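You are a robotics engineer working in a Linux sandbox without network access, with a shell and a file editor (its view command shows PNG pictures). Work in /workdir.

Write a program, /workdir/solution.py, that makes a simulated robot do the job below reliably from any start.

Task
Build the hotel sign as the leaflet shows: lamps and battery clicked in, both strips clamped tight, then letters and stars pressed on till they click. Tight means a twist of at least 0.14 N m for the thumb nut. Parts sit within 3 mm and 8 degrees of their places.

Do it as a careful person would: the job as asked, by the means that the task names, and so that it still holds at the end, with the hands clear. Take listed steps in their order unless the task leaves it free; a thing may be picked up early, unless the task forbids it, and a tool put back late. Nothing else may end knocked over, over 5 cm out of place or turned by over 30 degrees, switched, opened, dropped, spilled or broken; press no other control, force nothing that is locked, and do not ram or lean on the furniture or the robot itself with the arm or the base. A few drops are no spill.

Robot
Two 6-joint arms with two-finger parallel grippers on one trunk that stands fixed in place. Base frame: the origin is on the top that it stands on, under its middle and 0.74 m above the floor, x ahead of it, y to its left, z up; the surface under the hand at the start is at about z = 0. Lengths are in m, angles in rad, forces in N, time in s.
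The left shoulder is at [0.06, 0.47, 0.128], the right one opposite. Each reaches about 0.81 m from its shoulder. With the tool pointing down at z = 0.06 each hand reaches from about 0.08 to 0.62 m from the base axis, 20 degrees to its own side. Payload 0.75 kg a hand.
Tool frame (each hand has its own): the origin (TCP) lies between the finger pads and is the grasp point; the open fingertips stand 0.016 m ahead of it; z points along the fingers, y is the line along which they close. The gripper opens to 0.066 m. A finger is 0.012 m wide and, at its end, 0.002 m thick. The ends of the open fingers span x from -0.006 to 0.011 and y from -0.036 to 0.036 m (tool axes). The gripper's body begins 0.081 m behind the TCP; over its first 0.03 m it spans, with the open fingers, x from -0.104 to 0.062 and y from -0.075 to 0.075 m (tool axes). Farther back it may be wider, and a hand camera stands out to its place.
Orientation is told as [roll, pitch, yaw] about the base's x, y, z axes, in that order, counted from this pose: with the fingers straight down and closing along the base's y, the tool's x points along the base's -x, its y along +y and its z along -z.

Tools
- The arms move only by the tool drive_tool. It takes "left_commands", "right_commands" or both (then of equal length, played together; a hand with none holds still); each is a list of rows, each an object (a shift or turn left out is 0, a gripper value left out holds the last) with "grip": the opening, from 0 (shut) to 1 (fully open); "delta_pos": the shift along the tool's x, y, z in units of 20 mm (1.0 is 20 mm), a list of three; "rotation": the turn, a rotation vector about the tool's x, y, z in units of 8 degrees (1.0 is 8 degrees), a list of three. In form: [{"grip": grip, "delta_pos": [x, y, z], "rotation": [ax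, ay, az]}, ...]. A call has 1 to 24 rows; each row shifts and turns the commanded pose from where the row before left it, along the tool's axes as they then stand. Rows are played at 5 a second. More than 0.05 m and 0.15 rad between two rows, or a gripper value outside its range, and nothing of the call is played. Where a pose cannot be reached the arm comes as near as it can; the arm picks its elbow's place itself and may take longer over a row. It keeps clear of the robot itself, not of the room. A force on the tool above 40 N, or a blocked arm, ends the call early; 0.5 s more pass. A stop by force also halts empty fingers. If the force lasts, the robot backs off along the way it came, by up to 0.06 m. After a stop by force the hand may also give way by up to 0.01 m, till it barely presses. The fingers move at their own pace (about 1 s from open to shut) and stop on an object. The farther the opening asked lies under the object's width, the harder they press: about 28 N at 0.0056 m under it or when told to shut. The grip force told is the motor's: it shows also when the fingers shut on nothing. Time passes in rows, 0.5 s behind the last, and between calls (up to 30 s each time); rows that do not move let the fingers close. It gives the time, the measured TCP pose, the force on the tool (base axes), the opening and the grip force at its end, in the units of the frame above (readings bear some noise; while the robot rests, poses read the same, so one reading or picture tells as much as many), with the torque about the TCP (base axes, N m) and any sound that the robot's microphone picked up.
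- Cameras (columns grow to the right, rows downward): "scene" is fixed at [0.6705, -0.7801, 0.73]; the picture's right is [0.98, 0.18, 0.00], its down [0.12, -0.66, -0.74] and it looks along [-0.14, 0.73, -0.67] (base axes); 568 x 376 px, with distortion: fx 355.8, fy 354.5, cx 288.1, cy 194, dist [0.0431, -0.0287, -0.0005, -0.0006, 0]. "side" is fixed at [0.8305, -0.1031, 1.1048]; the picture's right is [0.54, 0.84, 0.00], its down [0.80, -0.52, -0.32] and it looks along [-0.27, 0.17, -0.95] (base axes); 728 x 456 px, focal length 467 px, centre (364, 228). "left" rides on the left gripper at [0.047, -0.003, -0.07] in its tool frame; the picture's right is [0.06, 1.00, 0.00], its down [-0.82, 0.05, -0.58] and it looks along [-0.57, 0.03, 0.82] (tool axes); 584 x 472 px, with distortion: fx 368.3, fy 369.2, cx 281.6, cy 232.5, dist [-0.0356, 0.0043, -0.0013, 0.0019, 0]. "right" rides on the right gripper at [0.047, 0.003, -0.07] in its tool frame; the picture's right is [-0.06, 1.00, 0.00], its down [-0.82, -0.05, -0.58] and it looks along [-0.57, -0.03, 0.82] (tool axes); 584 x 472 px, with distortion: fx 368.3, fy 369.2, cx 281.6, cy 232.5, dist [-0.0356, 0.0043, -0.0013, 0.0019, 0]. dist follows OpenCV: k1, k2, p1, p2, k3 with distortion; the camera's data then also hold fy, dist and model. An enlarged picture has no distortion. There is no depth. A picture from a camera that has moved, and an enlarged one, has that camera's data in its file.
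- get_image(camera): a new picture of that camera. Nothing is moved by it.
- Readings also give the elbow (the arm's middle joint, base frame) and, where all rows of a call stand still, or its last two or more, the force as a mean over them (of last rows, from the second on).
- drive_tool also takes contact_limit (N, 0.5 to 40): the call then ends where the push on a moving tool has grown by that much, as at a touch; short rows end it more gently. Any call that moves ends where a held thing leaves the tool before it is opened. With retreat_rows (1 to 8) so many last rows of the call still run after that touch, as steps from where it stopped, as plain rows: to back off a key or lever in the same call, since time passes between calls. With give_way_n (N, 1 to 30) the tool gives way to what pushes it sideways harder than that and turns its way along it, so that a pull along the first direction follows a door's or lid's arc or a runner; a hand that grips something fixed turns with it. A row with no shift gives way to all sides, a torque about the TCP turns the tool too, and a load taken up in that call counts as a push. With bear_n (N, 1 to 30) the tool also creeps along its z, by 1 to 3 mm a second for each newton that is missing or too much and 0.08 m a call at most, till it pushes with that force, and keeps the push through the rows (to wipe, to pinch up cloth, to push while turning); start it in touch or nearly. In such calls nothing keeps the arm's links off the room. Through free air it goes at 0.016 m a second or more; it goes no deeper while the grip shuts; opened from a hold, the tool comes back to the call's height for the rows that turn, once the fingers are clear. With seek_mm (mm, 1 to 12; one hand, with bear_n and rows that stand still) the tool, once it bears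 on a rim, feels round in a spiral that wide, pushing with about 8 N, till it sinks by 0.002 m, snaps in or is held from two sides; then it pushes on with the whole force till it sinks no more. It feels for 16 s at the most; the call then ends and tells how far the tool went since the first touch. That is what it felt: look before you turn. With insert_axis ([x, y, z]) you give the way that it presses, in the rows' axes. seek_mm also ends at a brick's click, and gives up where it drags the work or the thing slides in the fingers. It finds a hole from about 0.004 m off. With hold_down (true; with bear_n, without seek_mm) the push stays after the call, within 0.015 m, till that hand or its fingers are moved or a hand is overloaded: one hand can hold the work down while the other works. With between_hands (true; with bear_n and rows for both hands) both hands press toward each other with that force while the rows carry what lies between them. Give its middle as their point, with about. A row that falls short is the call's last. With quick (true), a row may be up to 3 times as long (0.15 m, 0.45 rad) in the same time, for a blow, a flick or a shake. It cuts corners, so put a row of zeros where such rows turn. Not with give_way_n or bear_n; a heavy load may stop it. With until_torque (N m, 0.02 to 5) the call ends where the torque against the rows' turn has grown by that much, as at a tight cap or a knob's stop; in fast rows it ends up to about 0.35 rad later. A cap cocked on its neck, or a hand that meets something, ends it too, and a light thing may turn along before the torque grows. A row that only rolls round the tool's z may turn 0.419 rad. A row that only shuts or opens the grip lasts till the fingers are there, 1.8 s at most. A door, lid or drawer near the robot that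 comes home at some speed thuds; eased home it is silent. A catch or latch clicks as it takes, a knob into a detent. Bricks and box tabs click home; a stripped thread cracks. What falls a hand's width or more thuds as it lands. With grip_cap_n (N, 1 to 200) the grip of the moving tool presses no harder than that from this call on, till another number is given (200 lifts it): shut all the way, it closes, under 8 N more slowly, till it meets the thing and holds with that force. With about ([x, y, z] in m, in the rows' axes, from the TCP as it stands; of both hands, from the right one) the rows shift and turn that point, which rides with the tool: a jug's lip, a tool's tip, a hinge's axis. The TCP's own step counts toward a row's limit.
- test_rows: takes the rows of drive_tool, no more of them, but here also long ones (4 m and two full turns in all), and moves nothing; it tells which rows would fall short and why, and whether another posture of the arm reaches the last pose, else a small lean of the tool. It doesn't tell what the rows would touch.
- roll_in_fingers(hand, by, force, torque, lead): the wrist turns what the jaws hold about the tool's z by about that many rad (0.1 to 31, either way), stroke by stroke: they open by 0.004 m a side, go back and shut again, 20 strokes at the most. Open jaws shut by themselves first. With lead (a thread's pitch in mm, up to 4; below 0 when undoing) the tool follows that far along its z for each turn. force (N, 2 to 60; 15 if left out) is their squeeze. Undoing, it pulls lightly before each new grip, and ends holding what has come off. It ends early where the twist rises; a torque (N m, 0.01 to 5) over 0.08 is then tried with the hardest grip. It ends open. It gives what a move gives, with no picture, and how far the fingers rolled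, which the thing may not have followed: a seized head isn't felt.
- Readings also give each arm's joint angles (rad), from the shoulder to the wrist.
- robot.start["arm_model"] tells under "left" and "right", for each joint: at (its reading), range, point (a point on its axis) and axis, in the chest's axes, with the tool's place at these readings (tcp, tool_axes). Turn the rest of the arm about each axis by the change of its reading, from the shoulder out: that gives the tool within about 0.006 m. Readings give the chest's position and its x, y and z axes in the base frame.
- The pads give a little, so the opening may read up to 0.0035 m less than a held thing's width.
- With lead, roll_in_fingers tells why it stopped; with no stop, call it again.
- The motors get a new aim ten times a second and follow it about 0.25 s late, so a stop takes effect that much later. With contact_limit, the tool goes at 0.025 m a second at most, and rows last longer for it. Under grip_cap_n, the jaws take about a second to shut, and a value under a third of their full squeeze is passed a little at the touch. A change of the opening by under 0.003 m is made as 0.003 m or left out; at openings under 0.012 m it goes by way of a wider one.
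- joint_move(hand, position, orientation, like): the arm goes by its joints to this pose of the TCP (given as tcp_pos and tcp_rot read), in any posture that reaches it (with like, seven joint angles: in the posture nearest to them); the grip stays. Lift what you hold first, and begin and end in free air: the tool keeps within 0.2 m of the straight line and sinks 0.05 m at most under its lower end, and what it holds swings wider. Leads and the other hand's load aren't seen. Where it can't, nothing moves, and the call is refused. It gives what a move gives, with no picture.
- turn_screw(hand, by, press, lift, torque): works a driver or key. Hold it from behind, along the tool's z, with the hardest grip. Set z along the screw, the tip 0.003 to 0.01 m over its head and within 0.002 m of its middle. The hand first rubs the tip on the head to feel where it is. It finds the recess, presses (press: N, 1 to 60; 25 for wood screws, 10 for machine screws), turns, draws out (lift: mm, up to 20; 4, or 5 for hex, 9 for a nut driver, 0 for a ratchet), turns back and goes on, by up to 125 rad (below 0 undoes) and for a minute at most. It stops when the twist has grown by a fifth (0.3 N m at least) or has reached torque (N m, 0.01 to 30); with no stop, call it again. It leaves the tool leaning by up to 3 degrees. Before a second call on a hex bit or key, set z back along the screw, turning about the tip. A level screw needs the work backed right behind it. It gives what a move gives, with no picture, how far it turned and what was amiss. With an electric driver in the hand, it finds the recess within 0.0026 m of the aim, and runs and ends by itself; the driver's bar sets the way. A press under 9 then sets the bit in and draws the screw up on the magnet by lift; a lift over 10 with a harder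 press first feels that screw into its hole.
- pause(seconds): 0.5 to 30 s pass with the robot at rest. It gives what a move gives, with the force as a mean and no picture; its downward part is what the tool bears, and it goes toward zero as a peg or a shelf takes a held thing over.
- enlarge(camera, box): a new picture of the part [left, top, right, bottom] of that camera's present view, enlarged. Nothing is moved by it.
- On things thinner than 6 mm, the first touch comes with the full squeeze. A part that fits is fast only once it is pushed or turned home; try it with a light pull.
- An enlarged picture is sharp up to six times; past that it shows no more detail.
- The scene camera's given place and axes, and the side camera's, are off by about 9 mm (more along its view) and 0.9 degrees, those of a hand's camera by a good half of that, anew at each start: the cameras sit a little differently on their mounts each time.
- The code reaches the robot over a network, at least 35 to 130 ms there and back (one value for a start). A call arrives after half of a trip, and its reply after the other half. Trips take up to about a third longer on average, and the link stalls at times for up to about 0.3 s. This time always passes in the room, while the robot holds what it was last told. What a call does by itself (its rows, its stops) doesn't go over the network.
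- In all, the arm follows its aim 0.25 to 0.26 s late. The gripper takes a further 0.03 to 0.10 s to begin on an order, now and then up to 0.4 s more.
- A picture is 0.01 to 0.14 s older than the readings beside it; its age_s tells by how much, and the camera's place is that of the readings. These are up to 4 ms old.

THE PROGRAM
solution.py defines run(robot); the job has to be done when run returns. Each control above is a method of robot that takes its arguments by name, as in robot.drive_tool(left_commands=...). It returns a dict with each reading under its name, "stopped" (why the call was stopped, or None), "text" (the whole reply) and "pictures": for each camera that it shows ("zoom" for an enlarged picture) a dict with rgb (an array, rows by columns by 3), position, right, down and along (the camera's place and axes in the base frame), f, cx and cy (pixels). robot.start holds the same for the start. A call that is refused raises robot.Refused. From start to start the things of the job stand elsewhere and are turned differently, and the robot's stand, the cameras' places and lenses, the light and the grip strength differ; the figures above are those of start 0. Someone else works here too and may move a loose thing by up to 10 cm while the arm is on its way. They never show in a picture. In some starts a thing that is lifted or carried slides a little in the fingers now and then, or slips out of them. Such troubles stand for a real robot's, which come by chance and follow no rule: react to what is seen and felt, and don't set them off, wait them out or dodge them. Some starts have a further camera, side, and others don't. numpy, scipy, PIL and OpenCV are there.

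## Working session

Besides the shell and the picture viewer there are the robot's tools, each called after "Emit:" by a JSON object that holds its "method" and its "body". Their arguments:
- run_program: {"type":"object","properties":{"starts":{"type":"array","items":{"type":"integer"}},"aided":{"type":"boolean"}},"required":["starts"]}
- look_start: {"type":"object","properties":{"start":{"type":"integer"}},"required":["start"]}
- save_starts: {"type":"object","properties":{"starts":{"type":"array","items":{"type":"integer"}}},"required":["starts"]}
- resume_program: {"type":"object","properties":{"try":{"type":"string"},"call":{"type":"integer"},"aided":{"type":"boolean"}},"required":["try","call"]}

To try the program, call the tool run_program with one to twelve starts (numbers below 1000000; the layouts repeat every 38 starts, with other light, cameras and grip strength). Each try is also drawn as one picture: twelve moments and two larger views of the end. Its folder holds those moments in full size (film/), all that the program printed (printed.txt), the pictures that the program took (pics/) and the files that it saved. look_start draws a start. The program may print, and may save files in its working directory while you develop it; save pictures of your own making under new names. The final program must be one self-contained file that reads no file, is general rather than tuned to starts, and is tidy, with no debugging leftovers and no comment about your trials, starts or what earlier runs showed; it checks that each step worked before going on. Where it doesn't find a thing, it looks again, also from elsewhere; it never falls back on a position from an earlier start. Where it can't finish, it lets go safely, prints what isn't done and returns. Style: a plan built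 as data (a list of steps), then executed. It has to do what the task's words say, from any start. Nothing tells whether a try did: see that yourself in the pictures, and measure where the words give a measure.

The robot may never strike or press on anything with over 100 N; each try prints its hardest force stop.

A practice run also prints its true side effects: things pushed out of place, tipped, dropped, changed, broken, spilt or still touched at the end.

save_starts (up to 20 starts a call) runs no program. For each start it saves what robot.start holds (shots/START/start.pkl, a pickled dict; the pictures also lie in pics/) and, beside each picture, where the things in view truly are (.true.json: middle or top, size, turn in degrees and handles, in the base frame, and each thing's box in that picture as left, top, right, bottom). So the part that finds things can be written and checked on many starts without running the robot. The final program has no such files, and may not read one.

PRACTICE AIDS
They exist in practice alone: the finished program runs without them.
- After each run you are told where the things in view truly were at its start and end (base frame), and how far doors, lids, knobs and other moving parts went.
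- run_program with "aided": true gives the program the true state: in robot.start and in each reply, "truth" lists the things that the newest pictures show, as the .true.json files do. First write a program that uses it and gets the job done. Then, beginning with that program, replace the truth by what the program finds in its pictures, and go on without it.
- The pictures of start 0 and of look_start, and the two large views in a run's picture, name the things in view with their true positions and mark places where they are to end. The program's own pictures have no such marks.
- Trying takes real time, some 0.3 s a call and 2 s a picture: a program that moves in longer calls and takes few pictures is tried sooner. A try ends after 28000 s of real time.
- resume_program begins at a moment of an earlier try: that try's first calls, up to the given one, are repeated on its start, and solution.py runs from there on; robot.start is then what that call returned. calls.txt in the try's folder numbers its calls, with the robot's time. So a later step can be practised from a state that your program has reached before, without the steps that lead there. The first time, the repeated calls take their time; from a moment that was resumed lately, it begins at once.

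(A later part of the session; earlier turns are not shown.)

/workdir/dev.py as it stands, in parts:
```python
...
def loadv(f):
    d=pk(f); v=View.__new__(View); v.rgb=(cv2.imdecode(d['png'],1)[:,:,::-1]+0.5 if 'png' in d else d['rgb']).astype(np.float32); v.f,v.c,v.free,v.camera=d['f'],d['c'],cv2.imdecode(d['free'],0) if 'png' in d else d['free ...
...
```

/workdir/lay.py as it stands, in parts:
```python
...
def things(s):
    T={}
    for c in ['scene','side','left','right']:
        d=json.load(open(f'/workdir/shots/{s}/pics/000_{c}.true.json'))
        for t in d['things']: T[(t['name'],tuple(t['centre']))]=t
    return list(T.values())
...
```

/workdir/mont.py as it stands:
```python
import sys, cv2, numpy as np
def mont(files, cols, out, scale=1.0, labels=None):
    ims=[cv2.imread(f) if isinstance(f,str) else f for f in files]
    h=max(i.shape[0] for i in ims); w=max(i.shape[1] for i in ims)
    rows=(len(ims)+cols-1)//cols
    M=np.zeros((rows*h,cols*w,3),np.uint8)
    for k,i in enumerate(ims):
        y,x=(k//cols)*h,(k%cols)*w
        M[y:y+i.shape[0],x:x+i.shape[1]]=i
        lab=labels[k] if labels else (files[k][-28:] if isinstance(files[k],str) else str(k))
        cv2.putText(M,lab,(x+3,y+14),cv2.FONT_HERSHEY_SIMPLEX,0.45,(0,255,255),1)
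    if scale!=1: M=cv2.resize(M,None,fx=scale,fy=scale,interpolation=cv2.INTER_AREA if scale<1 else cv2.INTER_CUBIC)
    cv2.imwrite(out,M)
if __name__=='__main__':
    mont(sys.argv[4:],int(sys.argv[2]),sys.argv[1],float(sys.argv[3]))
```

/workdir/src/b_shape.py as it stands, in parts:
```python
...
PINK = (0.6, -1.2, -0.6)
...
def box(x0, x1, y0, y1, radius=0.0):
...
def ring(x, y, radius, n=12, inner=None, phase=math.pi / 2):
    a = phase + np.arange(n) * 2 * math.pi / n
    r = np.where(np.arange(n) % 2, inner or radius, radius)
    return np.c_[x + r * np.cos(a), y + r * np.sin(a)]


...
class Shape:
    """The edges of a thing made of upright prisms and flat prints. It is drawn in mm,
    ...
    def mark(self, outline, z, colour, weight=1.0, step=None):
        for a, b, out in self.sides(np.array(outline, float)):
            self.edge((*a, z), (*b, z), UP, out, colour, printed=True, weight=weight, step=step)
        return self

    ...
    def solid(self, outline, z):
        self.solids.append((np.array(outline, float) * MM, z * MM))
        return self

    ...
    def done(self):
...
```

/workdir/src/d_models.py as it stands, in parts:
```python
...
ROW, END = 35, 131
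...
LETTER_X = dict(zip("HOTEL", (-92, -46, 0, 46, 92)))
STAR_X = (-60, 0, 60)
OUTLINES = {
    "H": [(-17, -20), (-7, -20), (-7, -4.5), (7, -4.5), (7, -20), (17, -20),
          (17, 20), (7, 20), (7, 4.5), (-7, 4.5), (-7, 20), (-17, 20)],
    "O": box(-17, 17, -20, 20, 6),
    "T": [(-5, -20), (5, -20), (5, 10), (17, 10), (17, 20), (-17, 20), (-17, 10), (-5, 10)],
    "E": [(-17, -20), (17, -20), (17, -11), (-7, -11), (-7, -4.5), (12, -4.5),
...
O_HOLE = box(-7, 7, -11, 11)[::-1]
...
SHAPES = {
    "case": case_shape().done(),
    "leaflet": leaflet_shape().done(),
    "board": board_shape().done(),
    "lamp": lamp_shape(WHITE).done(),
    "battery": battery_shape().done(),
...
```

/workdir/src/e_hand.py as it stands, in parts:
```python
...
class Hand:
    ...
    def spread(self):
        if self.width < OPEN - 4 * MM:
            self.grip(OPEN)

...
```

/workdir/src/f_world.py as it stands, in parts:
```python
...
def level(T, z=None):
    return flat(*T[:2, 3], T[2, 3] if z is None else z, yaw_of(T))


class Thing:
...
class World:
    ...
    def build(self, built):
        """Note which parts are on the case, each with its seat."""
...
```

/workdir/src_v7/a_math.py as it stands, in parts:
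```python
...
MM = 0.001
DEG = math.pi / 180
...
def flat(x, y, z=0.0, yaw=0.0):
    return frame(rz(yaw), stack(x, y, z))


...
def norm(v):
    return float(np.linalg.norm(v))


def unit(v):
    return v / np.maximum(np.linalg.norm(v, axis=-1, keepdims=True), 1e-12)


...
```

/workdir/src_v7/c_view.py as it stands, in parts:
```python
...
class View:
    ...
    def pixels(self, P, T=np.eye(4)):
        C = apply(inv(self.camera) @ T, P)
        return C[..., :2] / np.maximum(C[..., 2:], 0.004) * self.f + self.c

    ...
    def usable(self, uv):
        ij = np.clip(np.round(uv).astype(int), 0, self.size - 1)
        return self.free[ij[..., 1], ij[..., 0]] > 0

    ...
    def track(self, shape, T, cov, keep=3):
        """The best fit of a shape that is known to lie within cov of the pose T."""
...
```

```bash
cd /workdir && export PYTHONPATH=$PYTHONPATH:. && cat dev.py | head -80 && cat > tmp/prints2.py <<'EOF'
from dev import *
rows=[]
def print_shape(kind):
    s=Shape(1.2).solid(box(0,1,0,1),0)
    if kind=='star': return s.mark(ring(0,0,19.8,10,9.8),0,(0.8,0.5,-0.3)).done()
    if kind=='O': return s.mark(box(-17,17,-20,20),0,PINK).mark(O_HOLE,0,PINK).done()
    return s.mark(np.array(OUTLINES[kind]),0,PINK).done()
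PR={k:print_shape(k) for k in list('HOTEL')+['star']}
for run in sorted(glob.glob('runs/025_start*')+glob.glob('runs/026_start*')):
  fs=sorted(glob.glob(run+'/v*_case.pkl'))+sorted(glob.glob(run+'/v*_survey.pkl'))
  for f in fs:
    v,poses=loadv(f)
    if not poses: continue
    kinds=[k for k,_ in v.built]
    if 'star strip' not in kinds: continue
    C=poses[0] if 'case' in f[-10:] else [p for p in poses if abs(p[2,3])<1e-9][0]
    w=World(); w.things.append(Thing('case',level(C,0))); w.build(v.built)
    cf=v.track(w.things[0].shape,C,spread((3,3,1),(0.5,0.5,1)))
    if cf.support<0.5: continue
    C=cf.pose
    for kind,x,y in [(k,x,-ROW) for k,x in LETTER_X.items()]+[('star',x,ROW) for x in STAR_X]:
        T=C@flat(x*MM,y*MM,27*MM)
        if v.usable(v.pixels(SHAPES[kind].point,T)).mean()<0.9: continue
        real=any(k==kind and abs(s[0,3]-x*MM)<0.005 for k,s in v.built)
        fit=v.fit(PR[kind],T,spread((0.8,0.8,0.3),(0.2,0.2,0.5)),(3,2))
        ray=unit(v.camera[:3,3]-T[:3,3])
        rows.append((real,kind=='star',math.acos(ray[2])/DEG,fit.support,norm(v.camera[:3,3]-T[:3,3]),cf.support))
        if (not real and fit.support<0.6) or (real and fit.support>0.6): print(f,kind,x,real,np.round(rows[-1][2:],2).tolist())
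R=np.array(rows,float)
np.set_printoptions(precision=2)
for star in (0,1):
  for a,b in ((0,12),(12,20),(20,28),(28,40),(40,70)):
    for real in (0,1):
        m=(R[:,0]==real)&(R[:,1]==star)&(R[:,2]>=a)&(R[:,2]<b)
        print('star' if star else 'letter',a,b,'real ' if real else 'print',m.sum(),np.percentile(R[m,3],[0,10,50,90,100]) if m.any() else '')
EOF
time python3 tmp/prints2.py | tail -70
```

```text
import pickle, glob, sys, time, json
_ns=globals()
for _f in sorted(glob.glob('/workdir/src/[a-m]_*.py')): exec(compile(open(_f).read(),_f,'exec'),_ns)
from mont import mont
def draw(v,items,scale=2,crop=None):
    im=cv2.resize(np.clip(v.rgb,0,255).astype(np.uint8)[:,:,::-1],None,fx=scale,fy=scale,interpolation=cv2.INTER_CUBIC)
    m=cv2.resize(v.free,None,fx=scale,fy=scale,interpolation=cv2.INTER_NEAREST)
    cs,_=cv2.findContours(m,cv2.RETR_LIST,cv2.CHAIN_APPROX_SIMPLE); cv2.drawContours(im,cs,-1,(255,120,0),1)
    for shape,T in items:
        _,uv,n,col,w,J=v.edges(shape,T)
        if not len(uv): continue
        gap,clear=v.match(uv,n,col,2)
        for p,g,c in zip(uv,gap,clear):
            x,y=((p+0.5)*scale-0.5).round().astype(int)
            cv2.rectangle(im,(x,y),(x+(scale>1),y+(scale>1)),(0,255,0) if abs(g)<1 and c>0.4 else (255,0,255),-1)
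    if crop is not None:
        x,y,r=[int(k*scale) for k in crop]; im=cv2.copyMakeBorder(im,r,r,r,r,0); x=np.clip(x,0,im.shape[1]-2*r); y=np.clip(y,0,im.shape[0]-2*r); im=im[y:y+2*r,x:x+2*r].copy()
    return im
def rectify(v,T,z,xr,yr,res,grid=10):
    xs=np.arange(xr[0],xr[1],res); ys=np.arange(yr[1],yr[0],-res); X,Y=np.meshgrid(xs,ys)
    uv=v.pixels(np.stack([X,Y,0*X+z],-1)*MM,T).astype(np.float32)
    im=np.clip(cv2.remap(v.rgb,uv,None,cv2.INTER_CUBIC),0,255).astype(np.uint8)[:,:,::-1].copy()
    if grid:
      for x in np.arange(np.ceil(xr[0]/grid)*grid,xr[1],grid):
        for y in np.arange(np.ceil(yr[0]/grid)*grid,yr[1],grid):
            cv2.drawMarker(im,(int(round((x-xr[0])/res)),int(round((yr[1]-y)/res))),(0,200,0) if abs(x)>1e-6 and abs(y)>1e-6 else (255,0,255),cv2.MARKER_CROSS,5,1)
    return im
def pk(f): return pickle.load(open(f,'rb'))
np.set_printoptions(precision=2,suppress=True,linewidth=160)
def six(d): return np.r_[d[:3]/MM,d[3:]/DEG]
def loadv(f):
    d=pk(f); v=View.__new__(View); v.rgb=(cv2.imdecode(d['png'],1)[:,:,::-1]+0.5 if 'png' in d else d['rgb']).astype(np.float32); v.f,v.c,v.free,v.camera=d['f'],d['c'],cv2.imdecode(d['free'],0) if 'png' in d else d['free'],d['camera']; v.built=d.get('built'); v.size=np.array(v.rgb.shape[1::-1]); v.plans={}; return v,d['poses']
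class FakeRobot:
    def __init__(s,n): s.start=pk(f'/workdir/shots/{n}/start.pkl')
def restore(run,k):
    import __main__
    for n in ('Thing','Shape','Hand'): setattr(__main__,n,globals()[n])
    class U(pickle.Unpickler):
        def find_class(s,m,n): return globals()[n] if n in('Thing','Shape','Hand') else super().find_class(m,n)
    st=U(open(f'/workdir/runs/{run}/step{k:02d}.pkl','rb')).load(); b=Builder.__new__(Builder); b.robot=None; b.world=World(); b.scene=np.zeros(3); b.expected=st['expected']
    for k,T,tr,m in st['things']:
        t=Thing(k,T); t.misses=m; b.world.things.append(t)
        if tr: t.shape=TRAY
    b.world.build(st['built']); hs=[]
    for d in st['hands']:
        h=Hand.__new__(Hand); h.__dict__.update(d); h.reply=dict(stopped=None); hs.append(h)
    b.hands=b.left,b.right=tuple(hs); c=b.calibration=Calibration(b.hands); c.state[:]=st['cal'][0]; c.doubt=st['cal'][1]; c.known=True
    b.ease={h:Ease(h,b.world.of('leaflet')) for h in b.hands}; return b
def p4(T): return np.r_[T[:3,3]/MM,yaw_of(T)/DEG,tilt_of(T)/DEG].round(1)
runs/026_start8/v478_survey.pkl star 60 False [22.36, 0.42, 0.23, 0.65]
runs/026_start8/v494_survey.pkl star -60 True [3.17, 0.8, 0.26, 0.66]
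runs/026_start8/v494_survey.pkl star 0 True [12.69, 0.88, 0.26, 0.66]
runs/026_start8/v494_survey.pkl star 60 False [24.44, 0.39, 0.28, 0.66]
runs/026_start8/v495_survey.pkl star -60 True [3.43, 0.77, 0.23, 0.65]
runs/026_start8/v495_survey.pkl star 0 True [13.3, 0.84, 0.24, 0.65]
runs/026_start8/v495_survey.pkl star 60 False [26.13, 0.4, 0.26, 0.65]
runs/026_start8/v496_survey.pkl star -60 True [9.14, 0.72, 0.22, 0.72]
runs/026_start8/v496_survey.pkl star 60 False [34.53, 0.47, 0.27, 0.72]
runs/026_start8/v497_survey.pkl T 0 True [12.51, 0.81, 0.23, 0.7]
runs/026_start8/v497_survey.pkl star 60 False [10.3, 0.56, 0.23, 0.7]
runs/026_start8/v499_survey.pkl star 60 False [14.65, 0.52, 0.23, 0.7]
runs/026_start8/v512_survey.pkl star 60 False [43.34, 0.47, 0.31, 0.73]
runs/026_start8/v515_survey.pkl T 0 True [25.15, 0.61, 0.25, 0.71]
runs/026_start8/v523_survey.pkl star 0 True [11.0, 0.63, 0.21, 0.71]
runs/026_start8/v523_survey.pkl star 60 False [8.17, 0.59, 0.21, 0.71]
runs/026_start8/v524_survey.pkl star 60 False [31.75, 0.46, 0.27, 0.78]
runs/026_start8/v525_survey.pkl L 92 True [20.38, 0.63, 0.25, 0.72]
runs/026_start8/v525_survey.pkl star 60 False [30.58, 0.41, 0.27, 0.72]
runs/026_start8/v526_survey.pkl star 60 False [35.26, 0.43, 0.28, 0.72]
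runs/026_start8/v527_survey.pkl star 60 False [22.74, 0.43, 0.23, 0.66]
runs/026_start8/v569_survey.pkl E 46 True [19.3, 0.61, 0.24, 0.78]
runs/026_start8/v569_survey.pkl star 0 True [7.67, 0.9, 0.23, 0.78]
runs/026_start8/v569_survey.pkl star 60 False [8.02, 0.58, 0.23, 0.78]
runs/026_start8/v570_survey.pkl T 0 True [9.52, 0.77, 0.21, 0.71]
runs/026_start8/v570_survey.pkl star 60 False [15.26, 0.45, 0.22, 0.71]
runs/026_start8/v571_survey.pkl star 60 False [28.53, 0.44, 0.27, 0.76]
runs/026_start8/v573_survey.pkl L 92 True [35.55, 0.69, 0.28, 0.73]
runs/026_start8/v573_survey.pkl star 60 False [30.64, 0.49, 0.27, 0.73]
runs/026_start8/v574_survey.pkl star 60 False [22.14, 0.45, 0.23, 0.72]
runs/026_start8/v590_survey.pkl T 0 True [7.38, 0.83, 0.24, 0.71]
runs/026_start8/v590_survey.pkl star 0 True [10.23, 0.96, 0.24, 0.71]
runs/026_start8/v590_survey.pkl star 60 False [14.68, 0.45, 0.25, 0.71]
runs/026_start8/v591_survey.pkl T 0 True [7.67, 0.8, 0.22, 0.7]
runs/026_start8/v591_survey.pkl star 0 True [11.41, 0.93, 0.23, 0.7]
runs/026_start8/v591_survey.pkl star 60 False [16.14, 0.41, 0.23, 0.7]
runs/026_start8/v592_survey.pkl T 0 True [15.87, 0.68, 0.23, 0.77]
runs/026_start8/v592_survey.pkl star 0 True [2.98, 0.94, 0.22, 0.77]
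runs/026_start8/v592_survey.pkl star 60 False [13.08, 0.52, 0.23, 0.77]
runs/026_start8/v593_survey.pkl star 60 False [13.42, 0.51, 0.21, 0.71]
runs/026_start8/v595_survey.pkl L 92 True [12.45, 0.6, 0.24, 0.8]
runs/026_start8/v618_survey.pkl T 0 True [20.24, 0.63, 0.24, 0.78]
runs/026_start8/v618_survey.pkl star 0 True [7.73, 0.9, 0.23, 0.78]
runs/026_start8/v618_survey.pkl star 60 False [7.98, 0.6, 0.23, 0.78]
runs/026_start8/v619_survey.pkl T 0 True [9.78, 0.76, 0.21, 0.71]
runs/026_start8/v619_survey.pkl star 60 False [14.75, 0.45, 0.22, 0.71]
runs/026_start8/v620_survey.pkl star 60 False [29.41, 0.43, 0.27, 0.77]
runs/026_start8/v622_survey.pkl L 92 True [35.54, 0.69, 0.28, 0.73]
runs/026_start8/v622_survey.pkl star 60 False [30.69, 0.5, 0.27, 0.73]
runs/026_start8/v623_survey.pkl star 60 False [22.22, 0.47, 0.23, 0.7]
letter 0 12 print 28 [0.48 0.9  0.98 0.99 1.  ]
letter 0 12 real  53 [0.27 0.33 0.5  0.73 0.83]
letter 12 20 print 58 [0.5  0.96 0.99 0.99 1.  ]
letter 12 20 real  129 [0.27 0.36 0.46 0.57 0.81]
letter 20 28 print 50 [0.79 0.95 0.99 0.99 1.  ]
letter 20 28 real  112 [0.31 0.4  0.49 0.58 0.73]
letter 28 40 print 76 [0.29 0.91 0.98 0.99 1.  ]
letter 28 40 real  102 [0.33 0.42 0.49 0.59 0.72]
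letter 40 70 print 52 [0.87 0.94 0.97 0.98 0.99]
letter 40 70 real  40 [0.28 0.34 0.42 0.55 0.77]
star 0 12 print 33 [0.56 0.57 0.62 0.99 0.99]
star 0 12 real  27 [0.34 0.4  0.78 0.92 0.96]
star 12 20 print 56 [0.41 0.52 0.96 0.98 0.99]
star 12 20 real  30 [0.18 0.23 0.41 0.84 0.88]
star 20 28 print 47 [0.39 0.42 0.95 0.99 0.99]
star 20 28 real  30 [0.17 0.19 0.42 0.47 0.48]
star 28 40 print 87 [0.32 0.44 0.91 0.96 0.99]
star 28 40 real  58 [0.12 0.21 0.44 0.5  0.52]
star 40 70 print 40 [0.43 0.47 0.95 0.96 0.97]
star 40 70 real  29 [0.44 0.46 0.48 0.5  0.51]
real	4m33.215s
user	5m14.558s
sys	0m0.698s
```

```bash
cd /workdir && export PYTHONPATH=$PYTHONPATH:. && cat tmp/ent.py && python3 tmp/ent.py runs/026_start2 runs/026_start3 runs/026_start30 runs/026_start1 | cut -c1-200
```

```text
import re,glob,sys
for run in sys.argv[1:]:
    L=open(run+'/log.txt').read().split('\n'); kind=''
    for i,l in enumerate(L):
        if l.startswith('STEP'): kind=l.split(' call')[0].split()[-1]
        if ' bear ' in l and 'sight' in L[i-1]:
            j=i; F=[];z=[]; snap=False
            while ' bear ' in L[j]:
                F.append(re.search(r'F \[(.*?)\]',L[j])[1].split()[2]); z.append(re.search(r'tip \[(.*?)\]',L[j])[1].split()[2]); snap|='snap' in L[j]; j+=1
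            z0=re.search(r'tip \[(.*?)\]',L[i-2])
            print(run[5:],kind,'SNAP' if snap else 'fail',re.search(r'rel (\[.*?\])',L[i-1])[1],'F',','.join(F),'dz',[round(float(a)-float(z0[1].split()[2]),1) for a in z] if z0 else '',(re.search(r'rel (\[.*?\])',L[j]) or [0,''])[1])
026_start2 lamp SNAP [-0.9 -0.6  6.3 -0.8  0.1  0.4] F 11.2,16.5,26.2,6. dz [-0.2, -3.3, -6.5, -7.1] 
026_start2 lamp SNAP [0.  0.4 5.5 0.8 0.  0.2] F 10.6,14.7,4.1 dz [-0.4, -4.4, -4.4] 
026_start2 lamp SNAP [0.1 0.1 5.4 0.3 1.  0.2] F 10.2,21.,0.5 dz [-1.3, -4.2, -4.3] 
026_start2 lamp SNAP [-0.   0.2  5.1  0.3  0.1  0.2] F 13.1,13.9,5.8 dz [-2.1, -5.4, -5.4] 
026_start2 battery SNAP [ 0.1 -0.4  5.3 -0.2 -1.8 -0.5] F 6.2,17.1,22.4,4.2 dz [-1.6, -3.8, -5.7, -5.5] 
026_start2 H SNAP [ 0.   0.4  4.   0.8 -0.2 -0.4] F 6.7,18.7,3.6 dz [-1.4, -3.5, -3.3] 
026_start2 O SNAP [ 0.7 -0.4  4.1 -0.7  0.8 -0.8] F 6.1,25.1,0.7 dz [-5.3, -7.0, -7.1] 
026_start2 T fail [ 0.3  0.6  7.7  0.6 -0.1  0.2] F 9.1,20.4,23.9,0.6 dz [-0.4, 0.0, -1.0, -0.9] [-1.4 -0.3  7.   0.9  0.4 -0.3]
026_start2 T fail [ 0.2  0.   7.3  1.2 -0.1 -0.2] F 10.4,19.5,21.8,1.5 dz [-0.7, -0.7, -0.5, -0.1] [-0.4 -0.2  7.2  1.7  0.1 -0.6]
026_start2 T fail [-0.1  0.4  7.3  2.2 -0.5  0.2] F 8.8,18.4,27.7,28.6,5.7 dz [-0.2, -0.7, -0.5, -1.1, -0.8] [-0.5  0.3  6.9  2.5 -0.5  0.1]
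026_start2 T fail [ 1.1 -0.2  7.6  2.9 -1.1 -0.2] F 11.8,18.5,23.6,27.5,5.4 dz [-0.1, -0.6, -0.3, -0.7, -0.4] [ 0.8 -0.2  7.6  3.2 -1.3 -0.1]
026_start2 T fail [-0.8  0.5  7.1  3.5 -1.2  0. ] F 9.9,15.2,28.4,27.1,34.2,3.1 dz [-0.7, -0.9, -0.5, -0.6, -1.9, -1.0] [-1.1  0.6  6.8  3.6 -1.2  0.1]
026_start2 T fail [ 0.1  2.1  8.3  1.3 -0.9  0.3] F 12.2,17.3,22.2,31.2,34.6,1. dz [0.9, -0.3, -0.4, -2.6, -3.0, -1.5] [ 0.5  0.8  5.9  1.9 -3.  -1. ]
026_start2 T fail [-0.1 -0.9  5.9  1.4 -3.3  0.2] F 10.5,18.3,22.9,27.4,34.6,2.6 dz [-2.3, -1.8, -1.9, -3.4, -3.8, -4.6] [-2.1 -0.9  3.1  1.4 -3.2  0.9]
026_start2 T SNAP [ 0.   1.4  5.6  1.5 -0.8 -0.1] F 5.3,19.3,27.8,5.3 dz [-3.1, -6.8, -9.0, -8.9] 
026_start2 E SNAP [ 0.9  0.1  6.8  1.   0.4 -0.6] F 10.5,17.9,24.4,3.6 dz [-0.4, -5.6, -7.8, -7.4] 
026_start2 L SNAP [0.4 0.9 6.2 0.4 1.8 0.2] F 11.5,21.6,0.7 dz [-6.2, -7.1, -7.4] 
026_start2 star fail [ 0.3 -0.   6.7 -0.2  0.9 -0.3] F 5.,23.6,24.2,26.7,32.7,4.5 dz [-3.9, -5.9, -5.9, -5.9, -7.0, -6.0] [ 0.4  0.9  1.8 -0.5  1.1 -1.2]
026_start2 star SNAP [-0.4 -0.3  2.6  0.   1.6  0.2] F 6.9,5.3 dz [-1.9, -2.2] 
026_start2 star SNAP [ 0.5  0.   5.1  0.3  0.3 -0.3] F 8.7,6.1 dz [-2.5, -2.9] 
026_start2 star fail [-0.5 -0.6  9.5 -0.4 -0.3  0.1] F 9.8,22.3,25.,0.2 dz [-2.3, -1.1, -1.5, -1.7] [-0.3  0.4  9.6 -0.4 -0.5 -0.2]
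026_start2 star fail [ 0.6 -1.   9.6 -1.2 -0.4  0.1] F 10.8,19.9,28.,8. dz [-0.3, -0.5, -0.9, -0.4] [ 0.7 -0.9  9.5 -1.2 -0.   0.1]
026_start2 star fail [ 0.7 -0.7  9.7 -0.9  0.5 -0.2] F 15.6,14.6,28.6,30.5,7.4 dz [-0.6, -1.3, -1.2, -2.0, -1.0] [ 1.7 -0.3  9.1 -0.6  0.1 -0.2]
026_start2 star SNAP [-0.1 -0.5  6.  -0.6  0.6 -0.3] F 13.1,15.1,27.1,7.5 dz [-0.5, -1.9, -3.9, -3.3] 
026_start3 lamp SNAP [ 0.8 -0.5  7.9  0.3  0.6 -0.1] F 6.8,15.8,2.1 dz [-0.2, -5.3, -6.2] 
026_start3 lamp fail [-0.5 -0.3  5.7  1.7  1.   0. ] F 7.8,14.9,19.3,0.8 dz [1.0, 1.0, 0.2, -0.1] [-0.5 -0.3  4.8  1.7  1.   0.1]
026_start3 lamp SNAP [-0.5  0.4  6.   1.6  0.6  0.4] F 7.3,14.5,22.,3.4 dz [-0.7, -2.1, -5.8, -4.9] 
026_start3 lamp SNAP [1.1 0.4 5.8 1.2 0.3 0.2] F 5.4,13.5,18.8,2.9 dz [0.7, -0.6, -4.9, -4.9] 
026_start3 lamp fail [-1.2 -1.3  6.7 -0.2  0.2  0.2] F 14.1,3.6 dz [0.3, 0.8] [-1.4 -1.5  6.5 -0.2  0.1  0.5]
026_start3 lamp SNAP [ 0.3 -1.2  6.2 -0.  -0.4  0.3] F 8.7,16.6,8.2 dz [-0.9, -5.9, -6.1] 
026_start3 battery SNAP [-0.1 -0.1  4.5  1.   0.4  0.1] F 6.2,17.8,22.9,1.6 dz [-0.3, -2.3, -5.5, -5.5] 
026_start3 H SNAP [ 0.3  0.3  1.9 -0.3  0.4  0. ] F 9.6,17.7,25.,2.1 dz [0.1, -0.5, -1.0, -1.5] 
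026_start3 O SNAP [-0.   0.1  5.5 -0.8 -0.4 -0.1] F 8.3,23.2,3.5 dz [-4.8, -6.0, -5.7] 
026_start3 T SNAP [ 0.4 -0.   2.   0.2 -1.7 -0. ] F 15.5,14.2,19.9,5.1 dz [0.4, 0.3, -1.2, -1.0] 
026_start3 E SNAP [0.2 0.1 3.8 0.7 0.7 0.1] F 4.4,19.2,5.5 dz [-2.4, -4.7, -3.9] 
026_start3 L SNAP [-0.   0.2  4.   1.1  1.5 -0.1] F 3.8,17.3,27.5,-1.2 dz [-1.3, -2.6, -4.5, -4.0] 
026_start3 star SNAP [-0.2  0.5  6.2 -0.2  0.2 -0.4] F 8.1,16.2,5.4 dz [-1.1, -1.0, -1.2] 
026_start3 star fail [-0.5  0.1  8.3 -0.2  0.6 -0.1] F 9.1,17.9,28.4,1.6 dz [-0.8, -2.0, -2.4, -2.4] [-0.4  0.1  7.8 -8.7  0.1 -0. ]
026_start3 star fail [-0.9 -0.7  8.3 -0.3  0.5 -0.1] F 12.,20.4,18.9,2.7 dz [-0.8, -0.5, -0.5, -0.4] [-0.9 -0.6  8.3 -0.1  0.5 -0.3]
026_start3 star fail [-1.8 -1.7  8.4 -0.2  0.9  0.1] F 10.9,0.6 dz [0.1, -1.5] [-0.5 -1.9  6.8 -0.1  0.6 -0.1]
026_start3 star fail [ 0.5 -0.2  8.3  0.5  1.   0. ] F 9.7,19.4,28.5,32.4,-0.3 dz [-1.0, -1.0, -1.7, -2.6, -3.6] [ 0.3 -0.1  8.1 -7.2  5.5 -0.6]
026_start3 star fail [-1.7 -0.5  8.4 -0.2  0.4 -0.3] F 13.3,19.4,25.4,30.9,31.,7.7 dz [0.5, 0.4, 0.5, 0.3, -0.6, 0.4] [-1.7 -0.5  8.4 -0.1  0.1 -0.2]
026_start3 star fail [-0.9 -0.5  8.3 -0.4 -0.2  0.2] F 13.8,14.9,30.2,34.1,37.,4.1 dz [-0.2, -0.6, -1.0, -1.4, -1.6, -0.5] [-0.9 -0.4  8.2 -1.3 -0.6  0.4]
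026_start3 star SNAP [-0.4 -2.6  3.5 -1.9 -0.9 -0.3] F 14.2,7.1 dz [-0.8, -1.3] 
026_start3 star SNAP [-0.4 -0.5  4.7 -0.3  0.3  0.1] F 8.5,0.9 dz [-2.0, -2.0] 
026_start30 lamp fail [-1.6 -0.6  7.  -0.7  0.8 -0. ] F 11.6,0.2 dz [-0.3, -0.7] [ 0.  -0.4  6.9 -0.6  0.6 -0.1]
026_start30 lamp SNAP [-0.  -1.1  6.  -0.9  0.8  0.1] F 9.6,17.7,1.6 dz [-1.3, -4.3, -4.5] 
026_start30 lamp SNAP [-0.1 -0.   5.7 -1.   1.2  0.2] F 7.8,16.2,21.3,4.8 dz [-0.3, -2.0, -4.2, -4.8] 
026_start30 lamp SNAP [ 0.1  0.3  5.4  0.8 -1.   0.3] F 11.8,14.,27.3,5.6 dz [-0.1, -4.4, -6.7, -6.7] 
026_start30 lamp SNAP [-0.1  1.1  6.7  1.6 -0.5  0.2] F 7.3,17.2,22.,3.5 dz [-1.5, -4.3, -7.2, -7.0] 
026_start30 battery SNAP [-0.2 -0.4  5.1 -1.3  0.9  0.1] F 6.9,15.7,20.2,2.6 dz [0.4, -1.7, -4.6, -4.6] 
026_start30 H SNAP [ 0.6 -0.3  4.3 -0.  -0.8  0.1] F 13.5,18.2,7.1 dz [-2.8, -3.5, -3.8] 
026_start30 O SNAP [ 0.8  0.4  6.   1.1 -0.8  0. ] F 4.3,25.1,4.2 dz [-6.2, -7.9, -7.3] 
026_start30 T SNAP [ 0.1  0.3  3.3 -0.3 -0.1  0.3] F 7.8,15.2,26.9,3.8 dz [-1.3, -2.8, -3.9, -3.9] 
026_start30 E SNAP [-0.1  0.1  4.8 -0.1 -0.2 -0.1] F 4.6,15.8,28.4,2.6 dz [-1.6, -4.3, -6.8, -6.7] 
026_start30 L SNAP [ 0.1 -0.7  4.2 -0.5  1.   0.2] F 5.4,19.3,25.5,4.2 dz [-3.6, -4.8, -9.3, -8.8] 
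026_start30 star SNAP [-0.6  0.1  4.8  2.   0.2  0.3] F 12.5,18.9,21.5,26.3,2.9 dz [-0.9, -0.8, -2.0, -3.1, -3.7] 
026_start30 star SNAP [-1.  -0.2  5.6  0.3  0.2  0.4] F 6.,4.8 dz [-3.6, -3.6] 
026_start30 star SNAP [ 1.3 -0.4  4.4 -1.   0.2  0.1] F 7.7,1.4 dz [-2.0, -2.5] 
026_start1 lamp SNAP [ 0.   0.1  5.5  0.6 -0.6  0.1] F 7.2,13.7,0.6 dz [-0.5, -5.1, -5.1] 
026_start1 lamp SNAP [ 0.  -0.6  5.5 -0.3  0.1  0. ] F 13.4,14.1,30.3,0.7 dz [-1.0, -4.0, -5.7, -5.7] 
026_start1 lamp SNAP [ 0.  -0.2  5.1 -0.4 -0.2 -0.1] F 12.3,13.2,3.9 dz [0.6, -3.5, -4.8] 
026_start1 lamp fail [-2.6 -0.6  7.8 -0.1  0.7 -0.2] F 8.,5.5 dz [-0.5, -0.4] [-2.4 -0.5  6.7 -0.1  0.6 -0.1]
026_start1 lamp fail [-1.7 -0.8  7.6  0.1  0.4  0.1] F 9.2,18.5,23.7,6.5 dz [-0.2, -0.2, -0.3, -0.3] [-1.4 -0.6  6.5 -0.  -0.3  0. ]
026_start1 lamp fail [-1.6 -0.6  6.5 -0.2 -0.2  0.2] F 9.8,17.,29.6,28.7,2. dz [-0.1, -0.1, 0.4, -0.1, 0.6] [ 0.2 -0.4  6.8 -0.2 -0.5  0.1]
026_start1 lamp SNAP [ 0.1 -0.8  6.3 -0.3 -0.5  0. ] F 7.8,15.8,2.4 dz [-1.3, -5.9, -6.3] 
026_start1 battery fail [ 1.6  0.2  5.4  2.9 -0.9  0.2] F 11.1,18.9,19.1,-0.1 dz [0.1, -0.4, -0.3, 0.7] [ 0.1  0.9  4.8  4.2 -0.7 -0.2]
026_start1 battery fail [ 1.2 -0.2  6.   1.2 -1.7 -0.1] F 11.7,15.5,20.2,4.5 dz [-0.6, -0.6, -1.7, -0.5] [ 1.3  0.1  5.3  2.4 -1.6 -0. ]
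026_start1 battery fail [ 0.8  0.1  5.3  2.8 -0.8  0.4] F 10.7,20.6,24.4,25.,3.3 dz [-0.8, -0.8, -0.8, -1.5, -1.4] [ 0.3  0.4  4.9  3.8 -0.9  0.3]
026_start1 battery fail [ 0.2  0.5  4.8  1.6 -0.4 -0.3] F 5.4,16.6,22.9,28.7,33.6,4.9 dz [-1.7, -3.3, -5.4, -5.3, -6.4, -5.2] [ 0.1  1.7 -0.4  2.9 -0.5 -0.5]
026_start1 H fail [-1.  -1.3  7.3 -0.7  0.7 -0.1] F 6.3,1. dz [0.5, -0.5] [ 0.6 -0.6  6.3 -0.6  0.4 -0.1]
026_start1 H fail [-1.  -1.9  7.7 -1.   0.9 -0. ] F 4.9,-0.1 dz [-0.6, -0.6] [ 0.4 -1.5  7.3 -0.9  0.8  0. ]
026_start1 H SNAP [-0.4 -0.2  5.9 -0.6  1.1 -0.1] F 3.6,16.9,25.4,-0.3 dz [-2.3, -3.4, -4.3, -5.3] 
026_start1 O SNAP [-0.3 -0.2  4.8  0.1 -0.3  0.3] F 4.2,20.6,5.5 dz [-3.2, -5.7, -5.7] 
026_start1 T fail [ 1.   0.6  7.6  0.7 -1.7  0.1] F 8.3,18.7,21.7,2.6 dz [-0.4, -0.2, -1.0, -0.9] [ 0.8  0.8  7.1  0.5 -2.2  0.6]
026_start1 T fail [ 1.6  1.4  7.3  0.8 -2.7  0.3] F 10.4,1.4 dz [-0.2, -1.2] [ 1.4  1.3  7.4  0.6 -2.8  0.6]
026_start1 T SNAP [-0.7  0.4  5.2  0.6 -2.7  0.4] F 5.4,15.4,26.8,2.2 dz [-0.1, -3.2, -4.3, -4.2] 
026_start1 E SNAP [-0.1  0.   5.2 -0.5 -1.3  0.5] F 13.9,16.,21.3,3. dz [-2.3, -1.7, -2.7, -2.4] 
026_start1 L SNAP [ 0.4  0.4  3.2  0.4 -0.3  0.2] F 14.8,14.8,5.1 dz [-3.9, -5.0, -5.0] 
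026_start1 star SNAP [ 1.  -0.1  5.7  1.4 -0.7 -0.1] F 8.4,6.6 dz [-2.0, -2.0] 
026_start1 star fail [-0.5 -1.2  9.6 -1.1 -1.  -0.1] F 9.6,22.6,26.4,-1.6 dz [-2.2, -2.8, -1.6, 0.3] [-0.6  0.9 10.9 -0.4 -0.4 -0.1]
026_start1 star SNAP [-0.3  1.3  4.  -0.3 -0.3 -0.1] F 8.8,7.7 dz [-1.9, -1.3] 
026_start1 star SNAP [-0.1 -0.1  3.7 -0.3 -0.5 -0.2] F 11.7,4.3 dz [-2.1, -2.7] 
```

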